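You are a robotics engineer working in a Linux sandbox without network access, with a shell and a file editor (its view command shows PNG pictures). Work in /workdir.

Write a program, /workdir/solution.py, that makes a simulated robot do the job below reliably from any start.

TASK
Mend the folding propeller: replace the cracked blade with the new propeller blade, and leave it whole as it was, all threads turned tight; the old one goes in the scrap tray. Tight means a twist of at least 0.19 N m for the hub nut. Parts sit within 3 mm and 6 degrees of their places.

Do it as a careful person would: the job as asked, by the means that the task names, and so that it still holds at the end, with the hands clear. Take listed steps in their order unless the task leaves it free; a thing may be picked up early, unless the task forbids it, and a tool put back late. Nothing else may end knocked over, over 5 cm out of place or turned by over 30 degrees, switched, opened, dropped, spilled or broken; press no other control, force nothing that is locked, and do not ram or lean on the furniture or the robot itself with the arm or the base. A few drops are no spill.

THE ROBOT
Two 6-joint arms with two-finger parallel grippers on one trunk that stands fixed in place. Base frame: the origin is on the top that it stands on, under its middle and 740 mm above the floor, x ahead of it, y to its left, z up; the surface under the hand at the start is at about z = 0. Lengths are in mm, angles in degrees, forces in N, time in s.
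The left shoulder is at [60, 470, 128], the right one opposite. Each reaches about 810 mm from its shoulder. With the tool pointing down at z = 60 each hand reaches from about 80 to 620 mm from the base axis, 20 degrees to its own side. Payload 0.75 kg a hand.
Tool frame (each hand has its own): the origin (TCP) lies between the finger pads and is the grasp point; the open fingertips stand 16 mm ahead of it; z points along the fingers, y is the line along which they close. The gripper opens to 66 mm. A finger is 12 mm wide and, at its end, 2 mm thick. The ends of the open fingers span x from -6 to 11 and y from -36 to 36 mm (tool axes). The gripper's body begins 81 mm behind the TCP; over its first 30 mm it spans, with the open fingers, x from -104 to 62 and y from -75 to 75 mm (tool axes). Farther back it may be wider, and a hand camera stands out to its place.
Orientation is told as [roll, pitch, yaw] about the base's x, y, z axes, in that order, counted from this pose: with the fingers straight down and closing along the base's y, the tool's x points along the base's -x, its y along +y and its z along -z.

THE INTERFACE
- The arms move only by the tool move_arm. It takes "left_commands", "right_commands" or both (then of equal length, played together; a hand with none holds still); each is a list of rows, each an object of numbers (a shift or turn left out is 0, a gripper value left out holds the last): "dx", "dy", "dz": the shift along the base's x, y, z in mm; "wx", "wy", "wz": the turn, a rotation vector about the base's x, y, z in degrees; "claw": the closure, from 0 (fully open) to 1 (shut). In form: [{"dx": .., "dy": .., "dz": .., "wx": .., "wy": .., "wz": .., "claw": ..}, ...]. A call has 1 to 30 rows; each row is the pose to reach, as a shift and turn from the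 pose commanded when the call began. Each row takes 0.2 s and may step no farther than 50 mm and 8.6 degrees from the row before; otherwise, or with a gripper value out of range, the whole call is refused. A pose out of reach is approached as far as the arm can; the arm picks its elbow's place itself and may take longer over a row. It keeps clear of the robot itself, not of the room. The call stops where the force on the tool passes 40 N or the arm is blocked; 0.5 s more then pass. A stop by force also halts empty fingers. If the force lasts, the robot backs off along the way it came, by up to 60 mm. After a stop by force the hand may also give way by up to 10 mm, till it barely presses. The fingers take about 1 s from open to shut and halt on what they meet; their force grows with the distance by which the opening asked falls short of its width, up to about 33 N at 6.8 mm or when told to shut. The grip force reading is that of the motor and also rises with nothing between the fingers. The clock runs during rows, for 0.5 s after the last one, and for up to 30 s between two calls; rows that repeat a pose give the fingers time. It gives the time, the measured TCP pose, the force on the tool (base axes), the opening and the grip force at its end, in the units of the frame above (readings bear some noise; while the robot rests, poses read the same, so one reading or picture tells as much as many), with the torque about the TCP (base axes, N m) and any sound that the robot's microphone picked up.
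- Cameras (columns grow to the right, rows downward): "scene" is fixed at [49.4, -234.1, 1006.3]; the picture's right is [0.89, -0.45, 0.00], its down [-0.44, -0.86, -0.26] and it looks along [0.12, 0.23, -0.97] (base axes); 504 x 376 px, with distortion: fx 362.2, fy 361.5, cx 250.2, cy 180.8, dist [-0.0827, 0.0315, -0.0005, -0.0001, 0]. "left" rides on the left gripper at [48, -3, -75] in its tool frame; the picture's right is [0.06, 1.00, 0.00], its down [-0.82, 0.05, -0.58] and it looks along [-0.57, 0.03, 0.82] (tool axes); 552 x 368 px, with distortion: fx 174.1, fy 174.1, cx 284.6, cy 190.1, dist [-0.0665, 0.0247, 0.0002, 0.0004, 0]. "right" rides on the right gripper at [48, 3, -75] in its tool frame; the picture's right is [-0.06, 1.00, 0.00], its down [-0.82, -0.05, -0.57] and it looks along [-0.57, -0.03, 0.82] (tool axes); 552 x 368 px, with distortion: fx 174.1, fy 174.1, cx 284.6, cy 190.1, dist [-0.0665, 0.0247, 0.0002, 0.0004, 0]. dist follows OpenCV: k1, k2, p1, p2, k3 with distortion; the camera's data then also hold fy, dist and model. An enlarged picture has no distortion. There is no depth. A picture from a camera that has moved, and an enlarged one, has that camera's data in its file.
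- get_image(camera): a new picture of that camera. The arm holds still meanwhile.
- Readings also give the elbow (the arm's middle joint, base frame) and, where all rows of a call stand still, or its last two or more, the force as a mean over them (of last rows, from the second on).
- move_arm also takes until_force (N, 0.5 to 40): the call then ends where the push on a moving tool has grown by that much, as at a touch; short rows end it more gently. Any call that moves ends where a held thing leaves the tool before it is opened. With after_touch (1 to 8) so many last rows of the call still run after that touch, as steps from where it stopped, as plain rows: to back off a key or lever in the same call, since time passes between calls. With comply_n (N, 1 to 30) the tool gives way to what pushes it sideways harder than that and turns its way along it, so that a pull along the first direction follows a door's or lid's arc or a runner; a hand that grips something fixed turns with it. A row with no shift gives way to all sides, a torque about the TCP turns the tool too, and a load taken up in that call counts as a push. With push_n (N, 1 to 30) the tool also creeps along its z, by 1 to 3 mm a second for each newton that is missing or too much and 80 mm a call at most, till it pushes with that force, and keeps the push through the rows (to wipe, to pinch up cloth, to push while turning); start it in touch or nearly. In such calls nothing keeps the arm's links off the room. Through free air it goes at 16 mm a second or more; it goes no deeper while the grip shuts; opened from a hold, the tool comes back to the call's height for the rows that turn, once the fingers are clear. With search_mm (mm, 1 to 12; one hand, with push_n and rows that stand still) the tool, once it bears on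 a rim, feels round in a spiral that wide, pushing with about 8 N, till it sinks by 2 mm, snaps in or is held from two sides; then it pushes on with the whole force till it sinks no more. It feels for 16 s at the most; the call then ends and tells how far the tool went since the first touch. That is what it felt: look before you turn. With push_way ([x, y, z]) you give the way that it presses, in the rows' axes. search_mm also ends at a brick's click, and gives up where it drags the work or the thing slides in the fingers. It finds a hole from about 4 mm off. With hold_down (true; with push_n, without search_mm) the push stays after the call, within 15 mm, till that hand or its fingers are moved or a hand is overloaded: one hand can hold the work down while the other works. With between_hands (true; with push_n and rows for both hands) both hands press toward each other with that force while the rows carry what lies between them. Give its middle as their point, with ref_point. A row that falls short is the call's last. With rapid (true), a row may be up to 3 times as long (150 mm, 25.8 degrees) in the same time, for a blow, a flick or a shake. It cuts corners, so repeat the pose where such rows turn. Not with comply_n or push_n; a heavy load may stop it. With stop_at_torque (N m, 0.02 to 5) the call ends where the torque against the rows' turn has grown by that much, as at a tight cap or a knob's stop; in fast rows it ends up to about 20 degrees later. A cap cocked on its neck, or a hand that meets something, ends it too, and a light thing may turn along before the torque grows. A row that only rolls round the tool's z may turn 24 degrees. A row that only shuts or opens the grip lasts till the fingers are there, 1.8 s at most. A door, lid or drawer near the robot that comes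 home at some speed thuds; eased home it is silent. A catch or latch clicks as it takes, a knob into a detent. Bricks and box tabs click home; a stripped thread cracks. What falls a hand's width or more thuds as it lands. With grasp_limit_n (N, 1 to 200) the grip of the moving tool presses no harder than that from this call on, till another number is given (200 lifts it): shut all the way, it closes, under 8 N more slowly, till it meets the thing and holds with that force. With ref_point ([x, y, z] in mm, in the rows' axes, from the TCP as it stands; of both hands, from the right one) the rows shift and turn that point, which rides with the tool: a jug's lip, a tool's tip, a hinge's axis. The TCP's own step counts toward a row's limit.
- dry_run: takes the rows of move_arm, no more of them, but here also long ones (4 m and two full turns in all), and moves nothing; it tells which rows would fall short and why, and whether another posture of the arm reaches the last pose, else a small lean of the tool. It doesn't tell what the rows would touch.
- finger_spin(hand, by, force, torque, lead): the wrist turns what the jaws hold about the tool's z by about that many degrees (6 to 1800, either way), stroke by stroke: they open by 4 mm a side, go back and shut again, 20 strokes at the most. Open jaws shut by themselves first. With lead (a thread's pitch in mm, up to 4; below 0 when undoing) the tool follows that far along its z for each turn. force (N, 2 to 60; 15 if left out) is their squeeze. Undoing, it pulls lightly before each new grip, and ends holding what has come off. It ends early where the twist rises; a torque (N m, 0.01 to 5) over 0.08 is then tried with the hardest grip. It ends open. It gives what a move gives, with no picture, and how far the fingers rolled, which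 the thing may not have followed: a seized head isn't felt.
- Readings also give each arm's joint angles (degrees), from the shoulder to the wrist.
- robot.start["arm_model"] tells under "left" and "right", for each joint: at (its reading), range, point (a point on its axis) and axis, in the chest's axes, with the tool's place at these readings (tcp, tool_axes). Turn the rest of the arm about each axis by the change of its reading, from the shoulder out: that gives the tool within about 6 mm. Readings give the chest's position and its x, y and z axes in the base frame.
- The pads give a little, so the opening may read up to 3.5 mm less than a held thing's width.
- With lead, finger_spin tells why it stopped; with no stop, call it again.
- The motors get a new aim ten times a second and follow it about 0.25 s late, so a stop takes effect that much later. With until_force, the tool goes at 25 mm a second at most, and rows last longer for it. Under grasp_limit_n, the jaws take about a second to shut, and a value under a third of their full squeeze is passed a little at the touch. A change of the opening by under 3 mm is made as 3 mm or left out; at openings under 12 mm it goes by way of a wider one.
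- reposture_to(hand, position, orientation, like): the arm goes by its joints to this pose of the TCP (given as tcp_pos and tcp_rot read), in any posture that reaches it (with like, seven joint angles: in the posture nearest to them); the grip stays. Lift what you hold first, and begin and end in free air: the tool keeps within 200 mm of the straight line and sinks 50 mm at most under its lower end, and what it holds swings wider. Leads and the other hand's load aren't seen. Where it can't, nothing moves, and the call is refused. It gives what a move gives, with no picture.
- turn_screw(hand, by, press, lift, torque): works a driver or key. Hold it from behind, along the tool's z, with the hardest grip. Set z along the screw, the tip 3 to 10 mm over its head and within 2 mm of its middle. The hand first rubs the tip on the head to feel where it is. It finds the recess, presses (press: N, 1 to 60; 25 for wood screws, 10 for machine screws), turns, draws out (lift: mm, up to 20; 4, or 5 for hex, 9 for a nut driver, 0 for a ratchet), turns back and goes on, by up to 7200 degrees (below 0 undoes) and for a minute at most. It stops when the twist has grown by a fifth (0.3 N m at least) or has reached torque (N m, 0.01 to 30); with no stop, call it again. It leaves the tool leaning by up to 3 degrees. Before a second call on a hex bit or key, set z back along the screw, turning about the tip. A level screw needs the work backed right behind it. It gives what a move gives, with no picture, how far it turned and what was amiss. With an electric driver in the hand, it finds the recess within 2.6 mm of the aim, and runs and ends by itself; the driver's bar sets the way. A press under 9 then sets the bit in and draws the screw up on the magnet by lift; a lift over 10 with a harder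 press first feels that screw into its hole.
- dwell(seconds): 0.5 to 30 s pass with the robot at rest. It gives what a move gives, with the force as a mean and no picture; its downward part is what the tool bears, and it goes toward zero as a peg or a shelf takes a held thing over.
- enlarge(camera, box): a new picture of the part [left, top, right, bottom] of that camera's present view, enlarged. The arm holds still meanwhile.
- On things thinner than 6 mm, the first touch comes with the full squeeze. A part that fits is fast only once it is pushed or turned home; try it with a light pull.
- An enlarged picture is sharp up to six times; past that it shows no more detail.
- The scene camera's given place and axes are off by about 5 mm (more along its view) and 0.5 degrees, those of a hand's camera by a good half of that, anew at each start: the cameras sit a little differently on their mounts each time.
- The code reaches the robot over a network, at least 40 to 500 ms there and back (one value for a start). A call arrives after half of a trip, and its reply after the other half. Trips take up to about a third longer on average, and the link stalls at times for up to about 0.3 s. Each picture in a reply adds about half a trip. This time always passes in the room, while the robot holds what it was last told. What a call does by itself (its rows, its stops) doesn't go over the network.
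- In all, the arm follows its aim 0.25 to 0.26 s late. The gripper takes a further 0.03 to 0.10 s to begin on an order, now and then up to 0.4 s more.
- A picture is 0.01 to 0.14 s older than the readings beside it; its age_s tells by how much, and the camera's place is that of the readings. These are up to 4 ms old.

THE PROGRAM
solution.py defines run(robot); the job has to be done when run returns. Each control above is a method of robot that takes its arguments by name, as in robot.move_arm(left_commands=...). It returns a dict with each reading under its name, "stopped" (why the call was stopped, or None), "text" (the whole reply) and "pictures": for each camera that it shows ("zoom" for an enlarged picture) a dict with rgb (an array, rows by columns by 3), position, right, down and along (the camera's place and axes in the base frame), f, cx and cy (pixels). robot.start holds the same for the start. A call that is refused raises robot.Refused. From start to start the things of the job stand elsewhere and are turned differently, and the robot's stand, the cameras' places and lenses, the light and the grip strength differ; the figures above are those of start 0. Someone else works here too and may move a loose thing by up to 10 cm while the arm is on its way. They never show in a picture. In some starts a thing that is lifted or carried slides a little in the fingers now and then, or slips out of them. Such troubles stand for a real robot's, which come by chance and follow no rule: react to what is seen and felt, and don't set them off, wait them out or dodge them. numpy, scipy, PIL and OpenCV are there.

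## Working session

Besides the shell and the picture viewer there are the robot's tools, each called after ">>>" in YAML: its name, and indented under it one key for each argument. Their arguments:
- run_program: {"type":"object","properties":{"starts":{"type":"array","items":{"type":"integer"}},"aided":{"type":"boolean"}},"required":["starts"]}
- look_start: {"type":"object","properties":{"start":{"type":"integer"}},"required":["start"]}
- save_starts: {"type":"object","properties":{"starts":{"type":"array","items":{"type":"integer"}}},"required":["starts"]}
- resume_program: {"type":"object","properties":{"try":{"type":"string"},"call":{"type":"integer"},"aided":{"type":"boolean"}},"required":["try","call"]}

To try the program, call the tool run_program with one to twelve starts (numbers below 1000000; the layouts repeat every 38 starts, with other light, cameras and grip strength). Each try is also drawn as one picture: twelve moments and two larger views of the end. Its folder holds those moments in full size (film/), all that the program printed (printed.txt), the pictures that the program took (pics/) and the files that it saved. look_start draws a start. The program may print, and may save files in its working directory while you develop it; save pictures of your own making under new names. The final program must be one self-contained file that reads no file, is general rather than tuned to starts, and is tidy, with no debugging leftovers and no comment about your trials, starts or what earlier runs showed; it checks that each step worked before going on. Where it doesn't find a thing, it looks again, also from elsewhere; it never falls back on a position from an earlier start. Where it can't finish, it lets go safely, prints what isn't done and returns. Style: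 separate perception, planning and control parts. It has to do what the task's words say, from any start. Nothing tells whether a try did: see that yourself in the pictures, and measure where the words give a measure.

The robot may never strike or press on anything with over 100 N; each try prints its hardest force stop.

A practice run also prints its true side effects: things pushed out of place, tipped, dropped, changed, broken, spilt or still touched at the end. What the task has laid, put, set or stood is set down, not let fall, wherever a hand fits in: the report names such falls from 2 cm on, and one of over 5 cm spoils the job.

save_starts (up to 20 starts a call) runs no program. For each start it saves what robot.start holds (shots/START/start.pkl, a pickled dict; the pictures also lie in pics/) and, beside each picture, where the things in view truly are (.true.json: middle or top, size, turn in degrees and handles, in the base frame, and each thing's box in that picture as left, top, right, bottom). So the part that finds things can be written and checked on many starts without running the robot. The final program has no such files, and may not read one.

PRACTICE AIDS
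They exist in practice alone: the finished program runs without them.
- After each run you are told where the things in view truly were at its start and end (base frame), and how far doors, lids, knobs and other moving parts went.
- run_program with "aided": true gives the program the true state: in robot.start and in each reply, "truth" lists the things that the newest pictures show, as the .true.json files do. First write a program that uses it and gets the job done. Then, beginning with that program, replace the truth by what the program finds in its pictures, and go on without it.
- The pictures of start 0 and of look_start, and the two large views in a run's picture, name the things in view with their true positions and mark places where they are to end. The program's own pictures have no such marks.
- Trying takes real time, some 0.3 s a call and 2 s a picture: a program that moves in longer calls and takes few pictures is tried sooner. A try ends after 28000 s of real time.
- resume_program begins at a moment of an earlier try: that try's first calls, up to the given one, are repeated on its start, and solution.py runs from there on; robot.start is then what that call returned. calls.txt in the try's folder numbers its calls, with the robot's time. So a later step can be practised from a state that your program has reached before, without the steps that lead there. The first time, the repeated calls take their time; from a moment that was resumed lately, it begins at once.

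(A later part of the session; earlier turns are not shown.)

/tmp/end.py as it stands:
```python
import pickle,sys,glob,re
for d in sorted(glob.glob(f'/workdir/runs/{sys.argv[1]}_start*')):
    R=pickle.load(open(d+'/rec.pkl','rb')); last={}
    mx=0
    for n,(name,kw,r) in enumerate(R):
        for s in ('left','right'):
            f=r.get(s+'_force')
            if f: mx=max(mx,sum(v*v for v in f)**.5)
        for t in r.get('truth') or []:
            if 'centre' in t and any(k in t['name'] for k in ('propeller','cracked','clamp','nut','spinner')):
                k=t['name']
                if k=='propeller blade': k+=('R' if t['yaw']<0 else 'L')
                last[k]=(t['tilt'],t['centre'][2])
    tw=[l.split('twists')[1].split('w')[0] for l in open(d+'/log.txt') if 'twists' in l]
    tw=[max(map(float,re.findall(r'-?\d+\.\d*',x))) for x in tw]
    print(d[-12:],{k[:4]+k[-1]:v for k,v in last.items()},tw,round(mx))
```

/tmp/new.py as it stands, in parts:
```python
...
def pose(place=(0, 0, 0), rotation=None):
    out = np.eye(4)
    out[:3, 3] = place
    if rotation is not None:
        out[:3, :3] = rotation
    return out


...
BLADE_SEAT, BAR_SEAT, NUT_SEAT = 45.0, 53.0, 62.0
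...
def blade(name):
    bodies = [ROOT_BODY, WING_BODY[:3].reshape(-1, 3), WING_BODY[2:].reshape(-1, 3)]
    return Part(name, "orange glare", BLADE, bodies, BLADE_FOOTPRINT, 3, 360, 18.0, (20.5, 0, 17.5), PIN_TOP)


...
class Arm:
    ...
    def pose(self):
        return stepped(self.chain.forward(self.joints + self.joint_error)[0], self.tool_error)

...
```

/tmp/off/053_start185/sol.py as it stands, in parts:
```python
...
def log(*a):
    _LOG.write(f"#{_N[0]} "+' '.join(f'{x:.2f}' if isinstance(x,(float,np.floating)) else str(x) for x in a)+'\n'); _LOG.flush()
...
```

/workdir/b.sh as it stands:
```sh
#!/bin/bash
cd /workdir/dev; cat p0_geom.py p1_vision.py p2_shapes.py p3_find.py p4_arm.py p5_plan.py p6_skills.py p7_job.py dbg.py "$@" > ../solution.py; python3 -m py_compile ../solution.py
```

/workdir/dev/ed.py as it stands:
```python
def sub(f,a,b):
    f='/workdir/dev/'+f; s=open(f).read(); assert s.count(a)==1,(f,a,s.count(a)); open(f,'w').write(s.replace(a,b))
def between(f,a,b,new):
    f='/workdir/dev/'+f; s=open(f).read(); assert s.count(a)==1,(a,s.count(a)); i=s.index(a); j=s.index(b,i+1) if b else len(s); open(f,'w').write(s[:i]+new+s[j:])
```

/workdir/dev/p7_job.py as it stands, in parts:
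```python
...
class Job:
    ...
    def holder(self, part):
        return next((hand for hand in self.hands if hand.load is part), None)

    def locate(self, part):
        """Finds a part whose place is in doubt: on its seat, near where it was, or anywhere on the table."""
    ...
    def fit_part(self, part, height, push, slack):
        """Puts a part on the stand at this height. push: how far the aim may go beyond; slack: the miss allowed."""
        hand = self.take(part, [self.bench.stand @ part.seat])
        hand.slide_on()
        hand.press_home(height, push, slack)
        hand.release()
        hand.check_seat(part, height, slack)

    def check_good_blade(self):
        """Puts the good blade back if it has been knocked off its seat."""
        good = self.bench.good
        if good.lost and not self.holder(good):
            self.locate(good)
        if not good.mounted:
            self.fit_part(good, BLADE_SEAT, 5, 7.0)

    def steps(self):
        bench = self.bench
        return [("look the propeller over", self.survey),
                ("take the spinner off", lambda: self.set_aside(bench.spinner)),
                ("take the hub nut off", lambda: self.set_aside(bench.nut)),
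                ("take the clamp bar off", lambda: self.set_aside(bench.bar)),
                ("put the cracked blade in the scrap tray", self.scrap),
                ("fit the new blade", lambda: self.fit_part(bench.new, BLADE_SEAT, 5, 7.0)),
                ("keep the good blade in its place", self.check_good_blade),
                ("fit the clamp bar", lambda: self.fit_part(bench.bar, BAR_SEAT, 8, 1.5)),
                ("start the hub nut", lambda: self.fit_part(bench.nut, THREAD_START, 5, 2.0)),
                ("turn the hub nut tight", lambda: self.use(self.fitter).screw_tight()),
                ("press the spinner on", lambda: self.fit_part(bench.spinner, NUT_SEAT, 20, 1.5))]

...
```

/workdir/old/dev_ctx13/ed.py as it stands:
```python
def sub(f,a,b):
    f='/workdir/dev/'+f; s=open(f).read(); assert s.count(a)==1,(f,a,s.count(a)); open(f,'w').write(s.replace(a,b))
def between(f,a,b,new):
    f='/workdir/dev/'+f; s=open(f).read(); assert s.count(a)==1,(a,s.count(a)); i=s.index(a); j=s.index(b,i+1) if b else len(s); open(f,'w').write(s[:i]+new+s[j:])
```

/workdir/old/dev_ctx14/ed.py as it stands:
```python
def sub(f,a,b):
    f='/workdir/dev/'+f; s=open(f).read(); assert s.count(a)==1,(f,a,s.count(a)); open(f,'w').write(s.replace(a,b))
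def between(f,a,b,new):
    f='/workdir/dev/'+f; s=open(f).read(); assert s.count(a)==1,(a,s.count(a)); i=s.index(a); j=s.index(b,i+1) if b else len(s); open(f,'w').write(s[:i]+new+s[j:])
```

```bash
cd /workdir && python3 /tmp/end.py 061; for r in 061_start1026 061_start305; do echo == $r; sed -n '/===== fit the new blade/,/===== keep/p' runs/$r/log.txt | grep -v "   fit \|truth\|trial" | cut -c1-210 | head -75; done
```

```text
61_start1026 {'propL': (0, 49.0), 'clamr': (0, 57.0), 'spinr': (0, 85.0), 'crace': (0, 8.0), 'hub t': (0, 69.0), 'propR': (0, 49.0)} [0.12, 0.37] 32
061_start300 {'propR': (0, 49.0), 'propL': (0, 49.0), 'clamr': (0, 57.0), 'spinr': (0, 85.0), 'crace': (0, 8.0), 'hub t': (0, 69.0)} [0.23, 0.4] 30
061_start301 {'propL': (0, 49.0), 'clamr': (0, 57.0), 'spinr': (0, 85.0), 'crace': (0, 8.0), 'hub t': (0, 69.0), 'propR': (0, 49.0)} [0.13, 0.39] 32
061_start302 {'propR': (0, 49.0), 'propL': (0, 49.0), 'clamr': (0, 57.0), 'spinr': (0, 85.0), 'crace': (0, 8.0), 'hub t': (0, 69.0)} [0.11, 0.35] 24
061_start303 {'propL': (0, 49.0), 'clamr': (0, 57.0), 'spinr': (0, 85.0), 'crace': (0, 8.0), 'hub t': (0, 69.0), 'propR': (0, 49.0)} [0.12, 0.36] 22
061_start304 {'propL': (0, 49.0), 'clamr': (0, 57.0), 'spinr': (0, 85.0), 'crace': (0, 8.0), 'hub t': (0, 69.0), 'propR': (0, 49.0)} [0.3, 0.38] 35
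061_start305 {'propL': (0, 49.0), 'clamr': (0, 57.0), 'spinr': (0, 85.0), 'crace': (0, 8.0), 'hub t': (0, 69.0), 'propR': (0, 49.0)} [0.2, 0.37] 26
061_start306 {'propL': (0, 49.0), 'clamr': (0, 57.0), 'spinr': (0, 85.0), 'crace': (0, 8.0), 'hub t': (0, 69.0), 'propR': (0, 49.0)} [0.12, 0.12, 0.12, 0.36] 25
061_start307 {'propR': (0, 49.0), 'propL': (0, 49.0), 'clamr': (0, 57.0), 'spinr': (0, 85.0), 'crace': (0, 8.0), 'hub t': (0, 69.0)} [0.12, 0.3, 0.35] 24
061_start308 {'propL': (0, 49.0), 'clamr': (0, 57.0), 'spinr': (0, 85.0), 'crace': (0, 8.0), 'hub t': (0, 69.0), 'propR': (0, 49.0)} [0.19, 0.45] 34
== 061_start1026
#186 ===== fit the new blade 280.30
#188 find new blade [0.96, 0.95, 0.94, 0.93, 0.51, 0.49]
#191 find new blade [0.88, 0.86, 0.74, 0.73, 0.4, 0.35]
#191 grip new blade left [18.52  0.   17.85  0.   -8.    0.  ] [119.55 258.7   13.27   0.37  -1.18  36.69] 22.47
#194 find new blade [0.88, 0.86, 0.78, 0.78, 0.46, 0.42]
#198 close new blade [121.19 256.53  21.46   0.5   -0.34  37.23] [-0.52 -0.09  0.85  0.02  0.25 -0.24] 0.80 297 [0.04 0.04 0.18 0.4  0.35 0.09]
#202 shut on new blade left [136.28 267.81  39.71   0.54  -8.38  37.15] F [0.9, -5.8, 0.5] T [0.3, 0.01, 0.06] w 17.50 g 32.60 t 314.10
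#205    unsure [ 0.53  0.28 -0.3   0.02  0.19  0.15] 0.65 0.84
#205 load new blade [21.82  0.28 15.    0.02  8.06  0.01] [ 0.52  0.28 -0.3  -0.01  0.02  0.01] 0.65 190 [0.03 0.02 0.11 0.22 0.28 0.29]
#208    unsure [-0.07 -0.08  1.41 -0.07  0.15  0.01] 0.54 1.67
#208 load new blade [21.74  0.19 16.41  0.02  8.06  0.01] [-0.08 -0.09  1.41 -0.01  0.01  0.  ] 0.54 158 [0.05 0.04 0.23 0.28 0.3  0.3 ]
#208 bearing [-5.5   5.53  0.79 -1.32 -0.29 -0.31] 0.94 564 [0.04 0.15 0.12 0.22 0.09 0.05]
#211    unsure [-0.01 -0.01  0.17 -0.07  0.45 -0.06] 0.59 1.62
#211 load new blade [21.7   0.18 16.59  0.    8.08  0.  ] [-0.03 -0.01  0.18 -0.01  0.01 -0.  ] 0.59 173 [0.06 0.04 0.23 0.28 0.3  0.3 ]
#211 bearing [-0.63  1.35 -0.51 -0.16  0.08  0.1 ] 0.98 548 [0.04 0.13 0.08 0.2  0.08 0.05]
#214    unsure [-0.07  0.03  0.38 -0.23 -0.04 -0.04] 0.48 1.88
#214 load new blade [21.63  0.19 16.87 -0.02  8.08  0.  ] [-0.07  0.01  0.28 -0.02  0.   -0.  ] 0.47 139 [0.08 0.04 0.28 0.28 0.3  0.3 ]
#214 bearing [-0.12 -0.19 -0.04  0.17  0.02 -0.07] 0.91 490 [0.04 0.13 0.08 0.2  0.08 0.05]
#223    unsure [-0.12 -0.06  0.13  0.29 -0.75  0.01] 0.53 1.78
#223 load new blade [21.55  0.15 17.04  0.    8.07  0.  ] [-0.08 -0.04  0.17  0.02 -0.01 -0.  ] 0.54 160 [0.07 0.04 0.26 0.28 0.3  0.3 ]
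#223 bearing [ 0.19  0.04  0.2  -0.1  -0.07  0.05] 0.94 507 [0.04 0.13 0.08 0.2  0.08 0.05]
#223 line up [ 0.78  0.73 -0.79 -0.26 -0.14 -0.2 ]
#231    unsure [ 0.1   0.08 -0.34 -0.16  0.21 -0.02] 0.48 1.75
#231 load new blade [21.64  0.22 16.62 -0.02  8.08 -0.  ] [ 0.09  0.06 -0.43 -0.02  0.01  0.  ] 0.48 140 [0.07 0.04 0.25 0.28 0.3  0.3 ]
#231 bearing [ 0.19 -0.19  0.14 -0.01 -0.02 -0.07] 0.91 493 [0.04 0.13 0.08 0.2  0.08 0.05]
#231 line up [-0.02 -0.56 -1.12 -0.43  0.15  0.35]
#234    unsure [ 0.02 -0.07 -0.31 -0.16  0.08  0.  ] 0.51 1.69
#234 load new blade [21.65  0.13 16.3  -0.05  8.08 -0.  ] [ 0.01 -0.08 -0.32 -0.02  0.    0.  ] 0.51 150 [0.07 0.04 0.22 0.28 0.3  0.3 ]
#234 bearing [ 0.   -0.29 -0.12 -0.03 -0.04 -0.01] 0.94 495 [0.04 0.12 0.07 0.19 0.08 0.05]
#234 slid left [215.17 -83.19  73.97  -0.18  -8.25 -89.96] F [6.9, -25.7, 2.3] T [0.36, 0.0, 0.0] w 17.50 g 33.00 t 342.90
#234    miss [-0.32  0.22  5.27  0.16 -0.13 -0.02]
#235 pressed left [215.18 -83.43  62.04  -0.18  -8.24 -89.78] F [5.5, -19.7, 16.5] T [0.23, 0.08, 0.02] w 17.50 g 32.80 t 345.70
#235    miss [-0.28  0.45  2.2   0.16 -0.13 -0.2 ]
#240 bearing [-0.14  0.91  0.39 -0.22  0.1   0.11] 0.93 545 [0.03 0.08 0.07 0.12 0.07 0.04]
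#240 seat new blade (45.0,) [-0.03 -0.39 42.78 -0.24  0.02  0.22] 0.39 150
#240 wing [ 0.28  0.09 -0.81  0.04 -0.03  1.76] 0.10 16
#240 TROUBLE the new blade is not on its seat 349.40
#249 bearing [-0.34  1.05 -0.48  0.06 -0.13  0.04] 0.95 557 [0.07 0.18 0.28 0.14 0.17 0.05]
#251 bearing [ 0.45 -0.41  0.23  0.03  0.06 -0.03] 0.93 809 [0.04 0.11 0.13 0.13 0.07 0.04]
#251 seat new blade (np.float64(45.0), np.float64(51.0), np.float64(57.0)) [-0.09  0.5  44.65  0.12  0.15  0.3 ] 0.86 241
#251 wing [ 0.22  0.17 -0.35  0.21 -0.06  0.01] 0.99 74
#251 on stand [-0.16  0.68 -0.73  0.54  0.81  0.37]
#251 grip new blade right [  13.5   -0.    17.5    0.     0.  -180. ] [214.91 -63.88  45.     0.     0.   -90.01] 1.00
#254 bearing [-0.43  0.53 -1.05 -0.08  0.07  0.02] 0.91 595 [0.07 0.19 0.27 0.12 0.14 0.04]
#257 bearing [ 0.38 -0.67  0.87  0.04 -0.12 -0.02] 0.84 740 [0.03 0.11 0.11 0.08 0.06 0.03]
#261 shut on new blade right [215.42 -76.41  62.2   -0.03  -0.17  89.98] F [1.8, 2.7, -0.5] T [0.1, -0.13, 0.01] w 17.20 g 33.20 t 381.00
#262 lifted right [215.58 -76.12  85.91  -0.16  -0.36  89.99] F [0.3, 2.1, -8.8] T [0.31, -0.14, 0.0] w 17.20 g 33.00 t 383.40
#264 load new blade [-12.63   0.07  17.68  -0.03   0.38 179.62] [-0.15  0.07  0.45  0.06 -0.55 -0.37] 0.70 121 [0.44 0.07 0.5  0.78 0.41 0.1 ]
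#264 bearing [-0.97  0.74  0.25 -0.05 -0.38 -0.11] 0.75 243 [0.06 0.37 0.29 0.11 0.2  0.06]
#267 load new blade [-12.78   0.07  17.89  -0.31   0.14 179.59] [-0.16 -0.    0.21  0.28  0.24 -0.03] 0.67 124 [0.23 0.06 0.26 0.64 0.27 0.09]
#267 bearing [ 0.8   1.14  0.15 -0.34  0.31  0.31] 0.81 211 [0.07 0.88 0.32 0.24 0.26 0.1 ]
#270 load new blade [-12.68   0.04  17.73  -0.2    0.44 179.65] [ 0.11 -0.02 -0.16 -0.11 -0.3   0.05] 0.64 114 [0.33 0.07 0.38 0.72 0.35 0.1 ]
#270 bearing [-0.16 -1.83 -0.31  0.37  0.15 -0.18] 0.80 246 [0.07 0.34 0.3  0.12 0.21 0.06]
#273    unsure [ 0.09 -0.   -0.11 -0.2  -0.04  0.01] 0.71 0.45
#273 load new blade [-12.62   0.03  17.66  -0.18   0.46 179.67] [ 0.06 -0.01 -0.08 -0.03 -0.02  0.02] 0.71 125 [0.37 0.05 0.42 0.29 0.25 0.08]
#273 bearing [ 0.19 -0.1   0.41  0.11  0.01  0.01] 0.71 251 [0.06 0.25 0.24 0.1  0.16 0.04]
#282 load new blade [-12.69   0.02  17.77  -0.02   0.43 179.67] [-0.07 -0.01  0.11 -0.16  0.03 -0.  ] 0.76 128 [0.45 0.07 0.51 0.77 0.42 0.1 ]
#282 bearing [-0.07  0.23 -0.07 -0.06 -0.   -0.03] 0.75 260 [0.06 0.26 0.24 0.11 0.16 0.05]
#282 line up [-0.84 -1.81  0.59 -0.02  0.48  0.3 ]
#290 load new blade [-12.49   0.05  17.55   0.19   0.51 179.65] [ 0.2   0.02 -0.21 -0.22 -0.08 -0.02] 0.82 132 [0.4  0.06 0.46 0.79 0.39 0.1 ]
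#290 bearing [ 0.02 -0.36 -0.27 -0.1   0.01  0.1 ] 0.75 260 [0.06 0.26 0.24 0.1  0.16 0.05]
#290 line up [-0.4   1.08  0.43  0.61  0.15 -0.4 ]
#298 load new blade [-12.75   0.04  17.82   0.29   0.42 179.65] [-0.26 -0.01  0.27 -0.1   0.09 -0.  ] 0.72 129 [0.46 0.06 0.52 0.77 0.42 0.1 ]
#298 bearing [ 0.24  0.45  0.43  0.15 -0.16 -0.16] 0.75 269 [0.06 0.25 0.22 0.1  0.17 0.04]
#298 line up [-0.18 -1.79  0.63  0.15  0.03  0.45]
#306 load new blade [-12.5    0.04  17.55   0.41   0.55 179.66] [ 0.25  0.   -0.28 -0.13 -0.13  0.01] 0.82 132 [0.48 0.06 0.56 0.79 0.43 0.1 ]
#306 bearing [ 0.08 -0.32 -0.12 -0.02  0.13  0.06] 0.74 256 [0.06 0.25 0.23 0.1  0.15 0.05]
#306 line up [-0.49 -0.65  1.99  0.54 -0.13 -0.3 ]
#309 load new blade [-12.91   0.05  18.04   0.68   0.15 179.64] [-0.41  0.01  0.5  -0.26  0.41 -0.02] 0.84 151 [0.3  0.06 0.35 0.75 0.34 0.1 ]
#309 bearing [-0.2   0.21  0.1  -0.12 -0.09 -0.  ] 0.69 286 [0.05 0.2  0.18 0.07 0.13 0.03]
#309 slid right [214.5  -76.59  70.81  -0.57   0.79  89.38] F [0.9, 2.6, 5.1] T [-0.28, 0.07, 0.05] w 17.20 g 32.60 t 415.60
#309    miss [ 0.14  0.05  7.41  0.65 -0.11  0.25]
#310 pressed right [214.4  -76.34  62.51  -0.4   -0.11  89.65] F [3.2, 7.8, 15.6] T [-0.62, 0.13, 0.07] w 17.20 g 32.70 t 418.10
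#310    miss [ 0.35 -0.49  0.51 -0.25 -0.28 -0.02]
#315 bearing [ 0.01 -0.18 -0.21  0.13  0.14  0.04] 0.85 642 [0.03 0.13 0.12 0.09 0.07 0.03]
== 061_start305
#189 ===== fit the new blade 281.40
#192 find new blade [0.97, 0.96, 0.96, 0.95, 0.5, 0.5]
#195 find new blade [0.95, 0.94, 0.92, 0.91, 0.49, 0.45]
#195 grip new blade left [20.5  0.  17.5  0.   0.   0. ] [112.62 248.15  18.48  -0.14  -1.63  32.92] 20.06
#198 find new blade [0.93, 0.91, 0.85, 0.84, 0.47, 0.44]
#202 close new blade [112.5  246.01  23.52  -0.16  -0.25  32.45] [ 0.48  0.05 -0.9  -0.18 -0.5   0.06] 0.66 245 [0.08 0.07 0.22 0.56 0.48 0.1 ]
#210 shut on new blade left [130.01 254.75  43.47  -1.94   0.17  32.23] F [2.6, -5.5, -0.1] T [-0.07, 0.06, 0.01] w 16.40 g 32.90 t 322.30
#213    unsure [-0.73 -0.25  1.42  0.92  0.13  0.06] 0.54 0.71
#213 load new blade [18.67 -0.16 21.36 -1.7  -0.4  -0.18] [-0.74 -0.16  1.42  0.08  0.03  0.02] 0.55 163 [0.04 0.03 0.13 0.27 0.27 0.27]
#216 load new blade [17.56 -0.18 23.25 -1.7  -5.7   0.44] [-1.11 -0.02  1.9   0.01 -5.31  0.63] 0.56 165 [0.08 0.06 0.21 0.51 0.79 0.41]
#216 bearing [-4.98  0.06 -0.42  0.58 -0.27  0.05] 0.90 519 [0.04 0.16 0.11 0.24 0.09 0.05]
#219 load new blade [18.22 -0.2  23.09 -1.94 -1.3   1.35] [ 0.66 -0.02 -0.16 -0.31  4.4   0.89] 0.49 144 [0.08 0.06 0.22 0.55 0.81 0.45]
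#219 bearing [-0.03  0.4   0.03 -0.1  -0.1   0.03] 0.95 536 [0.04 0.15 0.1  0.23 0.08 0.05]
#222    unsure [-0.2  -0.16 -0.03  1.32 -4.27 -0.81] 0.46 1.10
#222 load new blade [18.42 -0.17 22.71 -1.9  -1.35  1.43] [ 0.2   0.03 -0.38  0.04 -0.05  0.08] 0.41 122 [0.08 0.04 0.22 0.27 0.29 0.24]
#222 bearing [ 0.05  0.28  0.63 -0.22  0.07 -0.02] 0.91 506 [0.04 0.14 0.08 0.21 0.08 0.05]
#231    unsure [-0.4  -0.07  0.73  0.53 -0.39 -0.61] 0.55 1.04
#231 load new blade [18.05 -0.2  23.49 -1.83 -1.34  1.32] [-0.38 -0.03  0.78  0.07  0.01 -0.11] 0.55 164 [0.07 0.04 0.25 0.27 0.29 0.26]
#231 bearing [ 0.14 -0.31  0.21  0.11 -0.02  0.02] 0.94 531 [0.04 0.12 0.08 0.19 0.08 0.05]
#231 line up [-0.35  2.1   0.43  0.66 -0.2  -0.26]
#234    unsure [ 0.19 -0.   -0.39  0.22  0.39 -0.05] 0.55 1.00
#234 load new blade [18.2  -0.19 23.13 -1.78 -1.31  1.29] [ 0.16  0.01 -0.36  0.05  0.03 -0.03] 0.55 162 [0.06 0.03 0.23 0.27 0.28 0.21]
#234 bearing [-0.03 -0.13  0.02 -0.05 -0.04 -0.07] 0.94 530 [0.04 0.13 0.08 0.2  0.08 0.05]
#234 line up [-0.12  0.05 -0.45  0.29 -0.34 -0.29]
#237    unsure [ 0.62  0.15 -2.07 -0.28  1.75 -0.14] 0.47 1.05
#237 load new blade [18.75 -0.06 21.04 -1.82 -1.23  1.25] [ 0.55  0.13 -2.09 -0.05  0.08 -0.04] 0.44 130 [0.07 0.04 0.23 0.27 0.28 0.21]
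#237 bearing [-0.13  0.52  0.05 -0.32  0.06  0.11] 0.94 522 [0.04 0.13 0.07 0.2  0.07 0.05]
#237 slid left [174.44 -40.91  78.57  -2.06   1.39 -89.23] F [0.9, -6.1, 12.6] T [0.4, 0.21, -0.01] w 16.10 g 33.10 t 345.70
#237    miss [-0.26 -3.33  1.99 -0.12 -0.27  0.42]
#247    unsure [-0.31 -0.12  1.08  0.52  3.19  0.63] 0.58 1.12
#247 load new blade [18.01 -0.14 22.35 -1.8  -1.19  1.2 ] [-0.75 -0.08  1.31  0.02  0.05 -0.05] 0.54 159 [0.07 0.04 0.24 0.28 0.28 0.22]
#247 bearing [-0.08 -0.19 -0.47  0.38 -0.    0.01] 0.93 527 [0.04 0.13 0.08 0.2  0.08 0.05]
#247 line up [-1.11  1.88 -1.27 -0.15  0.09 -0.4 ]
#255    unsure [ 0.74 -0.04 -0.81  0.55  3.89  1.37] 0.55 1.07
#255 load new blade [18.78 -0.14 21.14 -1.83 -1.09  1.15] [ 0.77  0.   -1.21 -0.03  0.09 -0.05] 0.47 137 [0.07 0.04 0.23 0.27 0.28 0.2 ]
#255 bearing [-0.17  0.24  0.35 -0.2  -0.13 -0.08] 0.94 527 [0.04 0.14 0.08 0.21 0.08 0.05]
#255 line up [ 0.96 -2.33  1.02 -0.56 -0.36  0.07]
#263    unsure [ 0.01 -0.07  0.17  0.1   1.4   0.13] 0.47 0.53
#263 load new blade [18.81 -0.18 21.13 -1.89 -0.99  1.  ] [ 0.03 -0.04 -0.01 -0.07  0.1  -0.15] 0.48 141 [0.07 0.04 0.23 0.27 0.27 0.2 ]
#263 bearing [ 0.21 -0.17 -0.09 -0.01  0.03  0.05] 0.96 532 [0.04 0.14 0.08 0.22 0.08 0.05]
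#263 line up [ 1.04 -3.4   2.63 -0.62 -0.3   0.23]
#271    unsure [-0.17  0.02  1.   -0.02  4.78 -0.19] 0.57 1.25
#271 load new blade [18.19 -0.14 21.95 -1.87 -0.93  1.08] [-0.61  0.04  0.82  0.02  0.06  0.09] 0.53 156 [0.07 0.04 0.24 0.27 0.29 0.26]
#271 bearing [ 0.18 -0.1   0.11  0.14  0.08  0.03] 0.92 519 [0.04 0.13 0.08 0.2  0.08 0.05]
#271 line up [-0.51 -0.27 -0.01 -0.25 -0.19 -0.  ]
#274    unsure [ 0.69 -0.01 -1.08 -0.4   1.52  0.45] 0.51 1.11
#274 load new blade [18.96 -0.15 20.47 -1.93 -0.91  1.03] [ 0.77 -0.01 -1.48 -0.06  0.02 -0.06] 0.50 147 [0.07 0.03 0.22 0.27 0.28 0.21]
#274 bearing [ 0.14  0.25 -0.21 -0.08 -0.06 -0.09] 0.94 523 [0.04 0.13 0.08 0.2  0.08 0.05]
#274 slid left [173.28 -41.64  78.14  -1.65   0.88 -89.09] F [1.6, -9.7, 12.3] T [0.39, 0.22, 0.01] w 16.10 g 33.00 t 373.40
#274    miss [ 0.86 -2.61  2.02  0.06  0.26  0.07]
#281    unsure [-0.39 -0.    1.36  0.34  3.61  1.17] 0.56 1.17
#281 load new blade [18.08 -0.09 21.92 -1.96 -0.84  1.05] [-0.87  0.06  1.46 -0.04  0.07  0.02] 0.51 149 [0.08 0.04 0.21 0.28 0.29 0.21]
#281 bearing [-0.24 -0.11  0.18  0.15  0.02 -0.02] 0.93 522 [0.04 0.13 0.08 0.2  0.08 0.05]
#281 line up [ 0.25  0.89  1.66  0.09 -0.22 -0.03]
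#286    unsure [ 0.58 -0.05 -0.11  0.33  4.49  1.07] 0.60 0.96
#286 load new blade [18.36 -0.15 21.94 -1.87 -0.67  1.04] [ 0.28 -0.06  0.02  0.09  0.17 -0.01] 0.52 154 [0.08 0.04 0.24 0.27 0.28 0.23]
#286 bearing [-0.01 -0.01  0.08 -0.12 -0.02  0.07] 0.94 528 [0.04 0.14 0.08 0.21 0.08 0.05]
#286 line up [ 0.15 -0.12 -0.38 -0.16 -0.21 -0.05]
#289    unsure [ 0.35  0.02 -0.49 -0.1   3.81  0.7 ] 0.54 1.10
#289 load new blade [18.37 -0.19 21.74 -1.8  -0.58  1.1 ] [ 0.   -0.03 -0.2   0.07  0.09  0.06] 0.48 142 [0.08 0.04 0.25 0.28 0.29 0.22]
#289 bearing [ 0.19 -0.15 -0.23  0.02  0.02 -0.07] 0.94 523 [0.04 0.12 0.07 0.19 0.08 0.05]
#289 slid left [174.77 -42.46  78.17  -1.95   0.76 -89.41] F [3.3, -16.0, 13.8] T [0.44, 0.21, -0.02] w 16.10 g 32.80 t 385.50
#289    miss [-0.55 -1.17  3.31 -0.14 -0.16  0.47]
#290 pressed left [173.44 -44.09  66.75  -1.58   0.18 -89.57] F [1.0, -6.2, 13.5] T [0.37, 0.13, -0.12] w 16.40 g 33.20 t 388.30
#290    miss [ 0.58  0.67 -0.08  0.43  0.21  0.64]
#295 bearing [-0.08  0.4   0.66 -0.42  0.12 -0.  ] 0.91 540 [0.04 0.09 0.09 0.14 0.08 0.05]
#295 seat new blade (45.0,) [-0.18 -0.64 44.95 -0.33  0.1  -0.44] 0.44 155
#295 wing [ 0.09 -0.23 -0.59 -0.1   1.4  -4.77] 0.27 42
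#295 TROUBLE the new blade is not on its seat 392.00
#304 bearing [-0.94 -0.15 -0.43  0.09 -0.17 -0.03] 0.94 557 [0.07 0.19 0.29 0.14 0.17 0.05]
#306 bearing [ 0.5  -0.43  0.19  0.01  0.09 -0.06] 0.93 813 [0.04 0.12 0.14 0.13 0.07 0.04]
#306 seat new blade (np.float64(45.0), np.float64(51.0), np.float64(57.0)) [-0.19 -0.   44.38  0.06  0.    0.21] 0.86 250
#306 wing [ 0.07 -0.3  -0.16  0.01 -0.2  -0.01] 1.00 83
#306 on stand [-0.22  0.03 -0.67  0.12  0.36  0.25]
#306 grip new blade left [20.5  0.  17.5  0.   0.   0. ] [173.1  -24.99  45.     0.     0.   -90.02] 0.06
```

```bash
cd /workdir/dev && python3 - <<'E'
from ed import *
between('p7_job.py','    def check_good_blade(self):','    def steps(self):','''    def fit_blade(self, blade, slack=7.0):
        """Puts a blade on its pin, unless it is known or found to sit there."""
        if blade.lost and not self.holder(blade):
            self.locate(blade)
        if not blade.mounted or blade.pose[2, 3] > BLADE_SEAT + slack:
            self.fit_part(blade, BLADE_SEAT, 5, slack)

''')
sub('p7_job.py','lambda: self.fit_part(bench.new, BLADE_SEAT, 5, 7.0)),','lambda: self.fit_blade(bench.new)),')
sub('p7_job.py','self.check_good_blade),','lambda: self.fit_blade(bench.good)),')
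E
cd /workdir && ./b.sh && cat runs/058_start1006/printed.txt runs/059_start1022/printed.txt | cut -c1-200
```

```text
Could not fit the new blade: the new blade does not go down to its seat.
The propeller is mended.
Could not fit the new blade: the new blade does not go down to its seat.
Could not fit the new blade: the new blade is not seen in the fingers.
The propeller is mended.
```

>>> run_program:
  starts: [1006,1022,1005,1026]
  aided: true

```text
start 1006: the program ran to its end; ended at 626 s after 512 calls; force stops 0; side effects: none; picture: runs/062_start1006/film.png
truly, at the start (base frame, mm): propeller blade middle [308.0, 436.0, 28.0], turned 13.0 degrees; propeller blade middle [215.0, 203.0, 49.0], turned 90.0 degrees; clamp bar middle [215.0, 100.0, 57.0], turned -90.0 degrees; spinner middle [215.0, 100.0, 85.0], turned -90.0 degrees; cracked blade middle [215.0, -3.0, 49.0], turned -90.0 degrees; scrap tray top [213.0, -131.0, 4.0], turned -114.0 degrees; field case middle [570.0, -330.0, 38.0], turned -90.0 degrees; blade rest middle [306.0, 435.0, 12.0], turned -77.0 degrees; leaflet middle [476.0, 96.0, 133.0], turned -83.0 degrees; parts bin middle [550.0, 440.0, 30.0], turned -90.0 degrees; scrap tray middle [213.0, -131.0, 14.0], turned -114.0 degrees
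truly, at the end (base frame, mm): propeller blade middle [215.0, -3.0, 49.0], turned -90.0 degrees; propeller blade middle [215.0, 203.0, 49.0], turned 90.0 degrees; clamp bar middle [215.0, 100.0, 57.0], turned -91.0 degrees; spinner middle [215.0, 100.0, 85.0], turned -90.0 degrees; cracked blade middle [211.0, -132.0, 8.0], turned -23.0 degrees; scrap tray top [211.0, -133.0, 4.0], turned -113.0 degrees; blade rest middle [306.0, 435.0, 12.0], turned -77.0 degrees; parts bin middle [550.0, 440.0, 30.0], turned -90.0 degrees; field case middle [570.0, -330.0, 38.0], turned -90.0 degrees; parts bin middle [550.0, 610.0, 30.0], turned -90.0 degrees; leaflet middle [476.0, 96.0, 133.0], turned -83.0 degrees; scrap tray middle [211.0, -133.0, 14.0], turned -113.0 degrees
The propeller is mended.

start 1022: the program ran to its end; ended at 656 s after 515 calls; force stops 0; side effects: none; picture: runs/062_start1022/film.png
truly, at the start (base frame, mm): propeller blade middle [241.0, 245.0, 28.0], turned -23.0 degrees; propeller blade middle [215.0, 53.0, 49.0], turned 90.0 degrees; clamp bar middle [215.0, -50.0, 57.0], turned -90.0 degrees; spinner middle [215.0, -50.0, 85.0], turned -90.0 degrees; cracked blade middle [215.0, -153.0, 49.0], turned -90.0 degrees; scrap tray top [297.0, -372.0, 4.0], turned -82.0 degrees; leaflet middle [545.0, -57.0, 133.0], turned -80.0 degrees; scrap tray middle [297.0, -372.0, 14.0], turned -82.0 degrees; blade rest middle [239.0, 245.0, 12.0], turned -113.0 degrees; parts bin middle [550.0, 290.0, 30.0], turned -90.0 degrees; field case middle [570.0, -480.0, 38.0], turned -90.0 degrees; copper link middle [-20.0, -250.0, 8.0], turned -90.0 degrees
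truly, at the end (base frame, mm): propeller blade middle [215.0, -153.0, 49.0], turned -90.0 degrees; propeller blade middle [215.0, 53.0, 49.0], turned 90.0 degrees; clamp bar middle [215.0, -51.0, 57.0], turned -90.0 degrees; hub nut middle [215.0, -50.0, 69.0], turned -121.0 degrees; spinner middle [215.0, -50.0, 85.0], turned -90.0 degrees; cracked blade middle [295.0, -369.0, 8.0], turned -172.0 degrees; scrap tray top [297.0, -372.0, 4.0], turned -82.0 degrees; scrap tray middle [297.0, -372.0, 14.0], turned -82.0 degrees; field case middle [570.0, -480.0, 38.0], turned -90.0 degrees; parts bin middle [550.0, 460.0, 30.0], turned -90.0 degrees; blade rest middle [239.0, 245.0, 12.0], turned -113.0 degrees; parts bin middle [550.0, 290.0, 30.0], turned -90.0 degrees
The propeller is mended.

start 1005: the program ran to its end; ended at 645 s after 467 calls; force stops 0; side effects: none; picture: runs/062_start1005/film.png
truly, at the start (base frame, mm): propeller blade middle [243.0, 364.0, 28.0], turned 37.0 degrees; propeller blade middle [215.0, 153.0, 49.0], turned 90.0 degrees; clamp bar middle [215.0, 50.0, 57.0], turned -90.0 degrees; spinner middle [215.0, 50.0, 85.0], turned -90.0 degrees; cracked blade middle [215.0, -53.0, 49.0], turned -90.0 degrees; scrap tray top [203.0, -288.0, 4.0], turned -123.0 degrees; leaflet middle [560.0, 15.0, 133.0], turned -97.0 degrees; blade rest middle [241.0, 363.0, 12.0], turned -53.0 degrees; scrap tray middle [203.0, -288.0, 14.0], turned -123.0 degrees; parts bin middle [550.0, 390.0, 30.0], turned -90.0 degrees; field case middle [570.0, -380.0, 38.0], turned -90.0 degrees; copper link middle [-20.0, -150.0, 8.0], turned -90.0 degrees
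truly, at the end (base frame, mm): propeller blade middle [215.0, -53.0, 49.0], turned -90.0 degrees; propeller blade middle [215.0, 153.0, 49.0], turned 90.0 degrees; clamp bar middle [215.0, 49.0, 57.0], turned -90.0 degrees; spinner middle [215.0, 50.0, 85.0], turned -90.0 degrees; cracked blade middle [204.0, -286.0, 8.0], turned -33.0 degrees; scrap tray top [203.0, -288.0, 4.0], turned -123.0 degrees; blade rest middle [241.0, 363.0, 12.0], turned -53.0 degrees; scrap tray middle [203.0, -288.0, 14.0], turned -123.0 degrees; parts bin middle [550.0, 390.0, 30.0], turned -90.0 degrees; field case middle [570.0, -380.0, 38.0], turned -90.0 degrees; parts bin middle [550.0, 560.0, 30.0], turned -90.0 degrees
The propeller is mended.

start 1026: the program ran to its end; ended at 597 s after 439 calls; force stops 0; side effects: none; picture: runs/062_start1026/film.png
truly, at the start (base frame, mm): propeller blade middle [175.0, 293.0, 28.0], turned 37.0 degrees; propeller blade middle [215.0, 53.0, 49.0], turned 90.0 degrees; clamp bar middle [215.0, -50.0, 57.0], turned -90.0 degrees; spinner middle [215.0, -50.0, 85.0], turned -90.0 degrees; cracked blade middle [215.0, -153.0, 49.0], turned -90.0 degrees; scrap tray top [170.0, -275.0, 4.0], turned -95.0 degrees; scrap tray middle [170.0, -275.0, 14.0], turned -95.0 degrees; leaflet middle [545.0, -91.0, 133.0], turned -92.0 degrees; blade rest middle [173.0, 292.0, 12.0], turned -53.0 degrees; parts bin middle [550.0, 290.0, 30.0], turned -90.0 degrees; copper link middle [-20.0, -250.0, 8.0], turned -90.0 degrees
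truly, at the end (base frame, mm): propeller blade middle [215.0, -153.0, 49.0], turned -90.0 degrees; propeller blade middle [215.0, 53.0, 49.0], turned 90.0 degrees; clamp bar middle [216.0, -50.0, 57.0], turned -90.0 degrees; hub nut middle [215.0, -50.0, 69.0], turned 180.0 degrees; spinner middle [215.0, -50.0, 85.0], turned -90.0 degrees; cracked blade middle [168.0, -276.0, 8.0], turned 174.0 degrees; scrap tray top [170.0, -275.0, 4.0], turned -95.0 degrees; parts bin middle [550.0, 460.0, 30.0], turned -90.0 degrees; field case middle [570.0, -480.0, 38.0], turned -90.0 degrees; scrap tray middle [170.0, -275.0, 14.0], turned -95.0 degrees; blade rest middle [173.0, 292.0, 12.0], turned -53.0 degrees; parts bin middle [550.0, 290.0, 30.0], turned -90.0 degrees
Could not fit the new blade: the new blade is not on its seat.
The propeller is mended.
```

```bash
cd /workdir && for r in 062_start1006 062_start1022; do echo == $r; sed -n '/===== fit the new blade/,/===== keep/p' runs/$r/log.txt | grep -v "   fit \|trial\|bearing\|find new" | grep -v "yaw\|truth propeller blade.*49.0\] 90" | sed -e 's/\[0\.[0-9 .]*\]$//' -e 's/ T \[.*//' | cut -c1-150 | awk '/truth/{printf " | T %s", $0; next} {printf "\n%s", $0}' | sed -e 's/#[0-9]* *truth propeller blade//' -e 's/new blade //' | cut -c1-170| head -64; done
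```

```text
== 062_start1006

#185 ===== fit the 262.90 | T  [308.0, 436.0, 28.0] 13.00 0 | T #187    truth cracked blade [211.0, -132.0, 8.0] -23.00 0 | T #187    truth blade rest [306.0, 435.0, 12.0
#190 grip left [20.5  0.  17.5  0.   0.   0. ] [237.5  420.35  20.82  -0.44  -1.69  12.73] 21.03 | T  [308.0, 436.0, 28.0] 13.00 0 | T #193    truth cracked blade [211.0,
#197 close [236.23 419.16  24.11   0.08   0.29  12.25] [ 0.77  0.76 -0.08  0.41  0.1  -0.12] 0.93 342 
#203 shut on left [256.05 423.12  42.02  -0.01  -0.07  12.5 ] F [7.0, 0.3, -0.4]
#206 load [20.58 -0.1  18.6   0.15  0.08 -0.26] [ 0.34 -0.1   0.72  0.23 -0.28 -0.51] 0.91 269 
#209 load [20.33 -0.2  19.27  0.45 -0.54 -0.44] [-0.25 -0.1   0.67  0.3  -0.62 -0.18] 0.78 231 
#212 load [20.34 -0.19 19.28  0.44 -0.36 -0.41] [ 0.01  0.01  0.01 -0.01  0.18  0.03] 0.74 218 
#215 load [20.4  -0.12 19.19 -0.26 -0.36 -0.38] [ 0.06  0.07 -0.09 -0.7   0.01  0.03] 0.65 193 
#224 load [20.38 -0.14 19.21 -0.12 -0.37 -0.42] [-0.02 -0.02  0.02  0.13 -0.02 -0.04] 0.66 196 
#224 line up [ 0.35 -0.63 -0.41  0.22 -0.06 -0.42]
#227 load [20.28 -0.25 19.32  0.59 -0.74 -0.44] [-0.1  -0.11  0.11  0.71 -0.37 -0.01] 0.65 191 
#227 slid left [219.35  54.55  70.44  -0.04   0.64 -91.03] F [2.0, -3.9, 6.0]
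#227    miss [ 0.46  0.23  8.65  0.09 -0.63  0.19]
#228 pressed left [219.03  54.59  63.65   0.44   0.64 -90.82] F [1.0, -1.3, 14.0]
#228    miss [ 0.69  0.19  0.44  0.1  -0.14 -0.01]
#233 seat (45.0,) [-0.32 -0.59 46.1  -0.14 -0.46 -0.14] 0.77 270
#233 wing [-0.56 -0.55 -0.02 -0.15 -0.27  0.02] 0.78 124
#233 ===== keep the good blade in its place 325.60
== 062_start1022

#194 ===== fit the 286.80 | T  [241.0, 245.0, 28.0] -23.00 0 | T #196    truth cracked blade [295.0, -369.0, 8.0] -172.00 0 | T #196    truth blade rest [239.0, 245.0, 12
#199 grip left [18.52  0.   17.85  0.   -8.    0.  ] [170.82 284.29  15.44  -0.3   -1.75 -22.34] 24.12 | T  [241.0, 245.0, 28.0] -23.00 0 | T #202    truth cracked blade 
#206 close [171.33 286.57  19.71  -0.16   0.08 -22.9 ] [-0.17  0.56  1.41  0.01  0.16 -0.07] 0.98 364 
#214 shut on left [187.92 279.28  38.45  -0.58  -8.61 -22.73] F [3.3, -0.5, 0.1]
#217 load [20.76 -0.07 15.28 -0.44  8.66 -0.39] [ 0.03 -0.07 -0.53 -0.04 -0.04 -0.46] 0.89 257 
#220 load [20.29 -0.03 16.97 -0.61  4.96 -0.3 ] [-0.46  0.04  1.69 -0.19 -3.69  0.11] 0.83 241 
#223 load [20.21 -0.04 17.08 -0.58  4.85 -0.19] [-0.09 -0.01  0.11  0.03 -0.12  0.11] 0.70 203 
#226 load [20.22 -0.06 17.06 -0.27  4.57 -0.21] [ 0.01 -0.02 -0.02  0.31 -0.28 -0.05] 0.56 161 
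#235 load [20.05 -0.01 17.54 -0.49  3.86 -0.18] [-0.17  0.05  0.48 -0.22 -0.71  0.05] 0.69 199 
#235 line up [-1.4   3.66 -4.66  2.01  1.43  0.12]
#243 load [20.04 -0.04 17.54 -0.39  3.82 -0.18] [-0.02 -0.03 -0.    0.1  -0.04 -0.01] 0.69 198 
#243 line up [ 0.58 -1.14  0.96  0.82  0.82  0.27]
#251    unsure [-0.07 -0.15 -2.62 -0.09  4.69  0.42] 0.71 1.29
#251 load [19.78 -0.2  14.74 -0.51  3.93 -0.22] [-0.26 -0.15 -2.8  -0.12  0.11 -0.04] 0.66 187 
#251 line up [ 1.34 -0.37 -0.58  0.69  0.7   0.04]
#259    unsure [ 0.21  0.06  0.13 -0.29  4.79  0.49] 0.71 1.36
#259 load [19.78 -0.15 14.74 -0.66  4.03 -0.25] [ 0.    0.05 -0.   -0.16  0.1  -0.02] 0.66 187 
#259 line up [ 0.27  0.46 -2.28  0.56  1.06  0.05]
#262 load [19.96 -0.12 15.69 -0.65  8.37 -0.4 ] [ 0.18  0.03  0.94  0.04  4.34 -0.15] 0.59 165 
#262 slid left [217.46 -89.22  71.51  -0.39  -4.17 -90.82] F [-4.0, 15.1, 2.6]
#262    miss [-0.08  0.39  5.58 -4.19  0.26  0.04]
#263 pressed left [217.81 -87.04  65.17  -0.48  -8.63 -90.96] F [8.0, -26.0, 2.4]
#263    miss [-0.44 -0.4  -1.66  0.26  0.11  0.19]
#264 pressed left [217.62 -87.09  63.18  -0.71  -8.84 -90.46] F [-3.3, 12.2, 1.9]
#264    miss [-0.03 -0.29  0.39  0.47 -0.12 -0.28]
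#269 seat (45.0,) [ 0.27 -0.33 44.76 -0.49 -0.13 -0.01] 0.73 272
#269 wing [-0.02 -0.34  1.02 -0.09 -0.02  0.16] 0.86 136
#269 ===== keep the good blade in its place 368.40
```

```bash
cd /workdir/runs/062_start1022 && python3 -c "
import cv2,numpy as np
a=[cv2.imread(f'v{n}_load.png') for n in (217,220,235,262)]
cv2.imwrite('/tmp/m.png',np.vstack([np.hstack(a[:2]),np.hstack(a[2:])]))"; grep -A3 "load new blade" log.txt | grep "truth propeller" | cut -c1-90 | head -20
```

```text
(no output)
```

View /tmp/m.png

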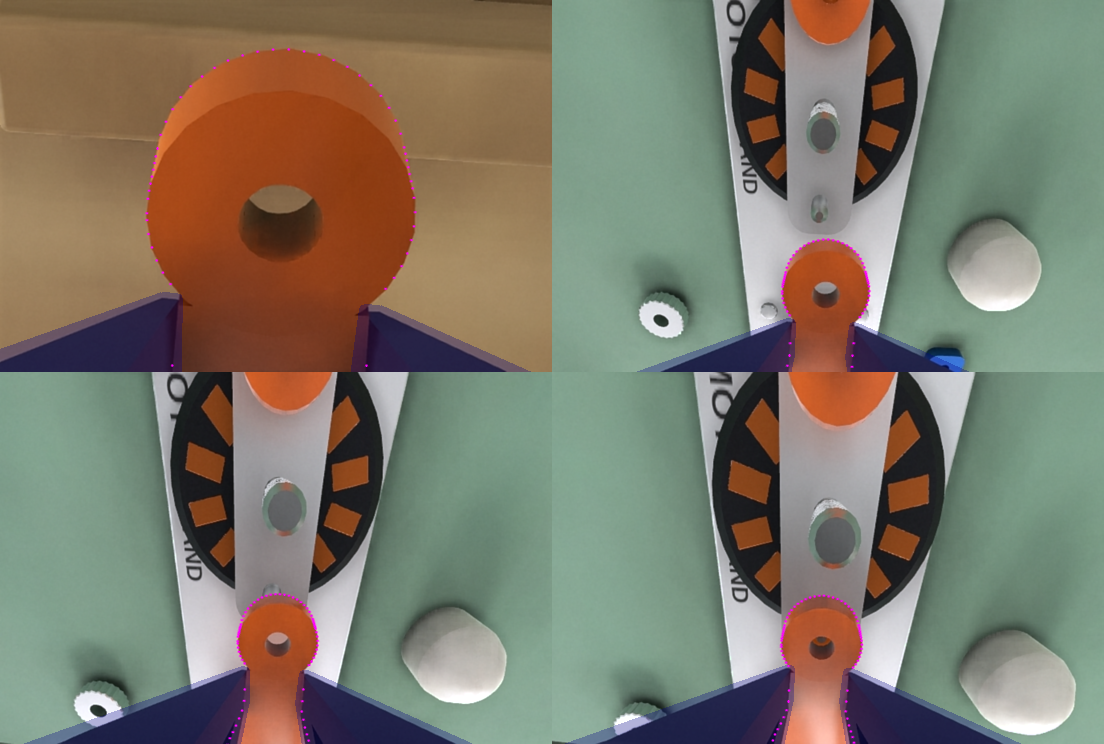

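```bash
cd /workdir && nproc && cat > /tmp/pitch.py <<'E'
import sys,re,glob,pickle,numpy as np
for D in sorted(sum([glob.glob(f'/workdir/runs/{p}_start*') for p in sys.argv[1:]],[])):
    L=open(D+'/log.txt').read().split('\n'); seq=[]; side=''
    for l in L:
        m=re.match(r'#(\d+) shut on new blade (\w+)',l)
        if m: seq.append('|'+m.group(2)[0])
        m=re.match(r'#(\d+) load new blade \[([^\]]*)\] \[[^\]]*\] ([\d.]+)',l)
        if m: v=list(map(float,m.group(2).split())); seq.append(f'{v[4]:.0f}'); sup=float(m.group(3)); yaw=v[5]
        if re.match(r'#\d+ slid',l) and seq and seq[-1][0] not in 's': seq.append('s')
    print(D[-12:],' '.join(seq),f'  sup {sup} yaw {yaw:.0f}')
E
python3 /tmp/pitch.py 054 055 056 057 061 062
```

```text
2
054_start185 |l 8 7 7 7 7 7 7 s   sup 0.56 yaw -0
054_start194 |l -0 -1 -1 -1 -1 -1 -1 s   sup 0.62 yaw -1
054_start195 |l -1 -1 -1 -1 -1 -1 -1 -1 -1 s   sup 0.62 yaw -0
054_start196 |l -1 -1 -1 -1 -1 -1 s   sup 0.57 yaw -0
054_start197 |l -1 -1 -1 -2 -1 -1 s   sup 0.69 yaw -1
054_start198 |l 8 |l -1 -1 -1 -1 -1 -1 s   sup 0.73 yaw -2
054_start199 |l 0 -1 -1 -0 -0 -0 -0 -0 s   sup 0.74 yaw -2
054_start200 |l 15 15 15 15 15 15 15 15 18 s   sup 0.52 yaw 1
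054_start201 |l 0 -0 -0 -0 -0 0 0 s   sup 0.66 yaw -0
054_start202 |l 0 0 0 0 0 0 s   sup 0.65 yaw -1
054_start203 |l 0 -0 -0 -0 -0 0 0 s   sup 0.65 yaw -1
054_start204 |l -0 -1 -1 -1 -1 -1 s   sup 0.67 yaw 0
055_start205 |l -0 -0 -0 -0 -0 -0 s   sup 0.55 yaw -1
055_start206 |l -0 -0 -0 -0 -0 -0 -0 -0 -0 s   sup 0.69 yaw -0
055_start207 |l -0 -1 -1 -1 -0 -1 s   sup 0.71 yaw -0
055_start208 |l -0 -1 -0 -0 -0 -1 s   sup 0.64 yaw -0
055_start209 |l 0 -0 -0 0 0 0 0 s   sup 0.78 yaw 0
055_start210 |l -0 -1 -1 -1 -1 -1 -1 -1 s   sup 0.65 yaw -1
055_start211 |l -0 -1 -1 -1 -1 -1 -1 s   sup 0.7 yaw -2
055_start212 |l 14 12 12 12 12 12 12 s   sup 0.6 yaw 0
055_start213 |l -1 -1 -1 -1 -1 -1 -1 -1 -1 s   sup 0.66 yaw -0
055_start214 |l 0 -1 -1 -0 -0 -0 -0 s   sup 0.73 yaw -1
055_start215 |l -0 -0 -0 -0 -0 -0 -0 -0 3 s   sup 0.7 yaw -1
055_start216 |l 0 -0 0 0 0 0 s   sup 0.74 yaw 0
056_start172 |l 0 -1 -0 -0 -0 -0 s   sup 0.59 yaw 0
056_start210 |l -0 -1 -0 -0 -0 -0 s   sup 0.67 yaw -0
056_start217 |l -0 -1 -1 -1 -1 -1 s   sup 0.64 yaw 0
056_start218 |l 0 -0 0 0 0 0 s   sup 0.73 yaw 0
056_start219 |l 0 -0 -0 -0 -0 -0 -0 s   sup 0.7 yaw -1
056_start220 |l -0 -0 -0 -0 -0 0 s   sup 0.66 yaw -1
056_start221 |l 0 -0 -0 -0 -0 -0 0 -0 s   sup 0.63 yaw -1
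056_start222 |l -0 0 1 1 1 1 1 s   sup 0.67 yaw -0
056_start223 |l 15 15 15 15 15 15 s   sup 0.57 yaw 0
056_start224 |l 8 7 7 8 7 7 s   sup 0.56 yaw -2
056_start225 |l -0 -1 -1 -1 -1 -0 -0 s   sup 0.73 yaw -1
056_start226 |l 1 -0 0 0 -0 0 s   sup 0.68 yaw -2
057_start227 |l -0 -2 -2 -2 -2 -2 -2 s   sup 0.65 yaw -1
057_start228 |l 8 7 7 7 7 6 7 7 s   sup 0.49 yaw -1
057_start229 |l -0 -0 -0 -0 -0 1 s   sup 0.63 yaw -0
057_start230 |l -0 -1 -1 -1 2 0 0 0 s   sup 0.73 yaw -0
057_start231 |l -0 -0 -0 -0 0 0 s   sup 0.76 yaw 0
057_start232 |l 0 0 0 0 0 0 0 6 s   sup 0.74 yaw 0
057_start233 |l -0 -1 -1 -1 -1 -0 -0 s   sup 0.74 yaw -1
057_start234 |l -0 -1 -1 -1 -1 -1 s   sup 0.7 yaw -2
057_start235 |l -0 -1 -1 2 1 2 s   sup 0.61 yaw 1
057_start236 |l -0 -0 -0 -0 -0 -0 -0 s   sup 0.69 yaw -0
057_start237 |l 1 -0 -0 -0 -0 -0 -0 -0 -0 s   sup 0.59 yaw -1
057_start238 |l 14 13 14 14 14 14 s   sup 0.66 yaw -0
61_start1026 |l 8 8 8 8 8 8 8 s |r 0 0 0 0 0 1 0 1 0 s   sup 0.84 yaw 180
061_start300 |l 8 7 7 8 7 8 12 s   sup 0.7 yaw -1
061_start301 |l 0 |l 0 -0 -0 -0 0 0 s   sup 0.66 yaw -0
061_start302 |l 0 -0 0 0 0 0 0 s   sup 0.69 yaw -0
061_start303 |l 0 -0 -0 -0 -0 -0 s   sup 0.68 yaw -0
061_start304 |l 7 9 9 9 8 8 8 s 9 9 9 9 10 s 10 10 9 10 10 s   sup 0.57 yaw 1
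061_start305 |l -0 -6 -1 -1 -1 -1 -1 s -1 -1 -1 -1 -1 s -1 -1 -1 s |l 0 0 0 0 0 -9 s   sup 0.56 yaw 0
061_start306 |l -0 -1 -1 -1 -1 -1 -1 s   sup 0.71 yaw -1
061_start307 |l -0 -1 -1 -1 -0 -0 s   sup 0.68 yaw -0
061_start308 |l 1 0 0 1 1 6 s   sup 0.63 yaw -0
62_start1005 |l -0 -1 -1 -1 -1 -1 s   sup 0.71 yaw -1
62_start1006 |l 0 -1 -0 -0 -0 -1 s   sup 0.65 yaw -0
62_start1022 |l 9 5 5 5 4 4 4 4 8 s   sup 0.59 yaw -0
62_start1026 |l 8 8 8 8 8 8 s   sup 0.46 yaw 0
```

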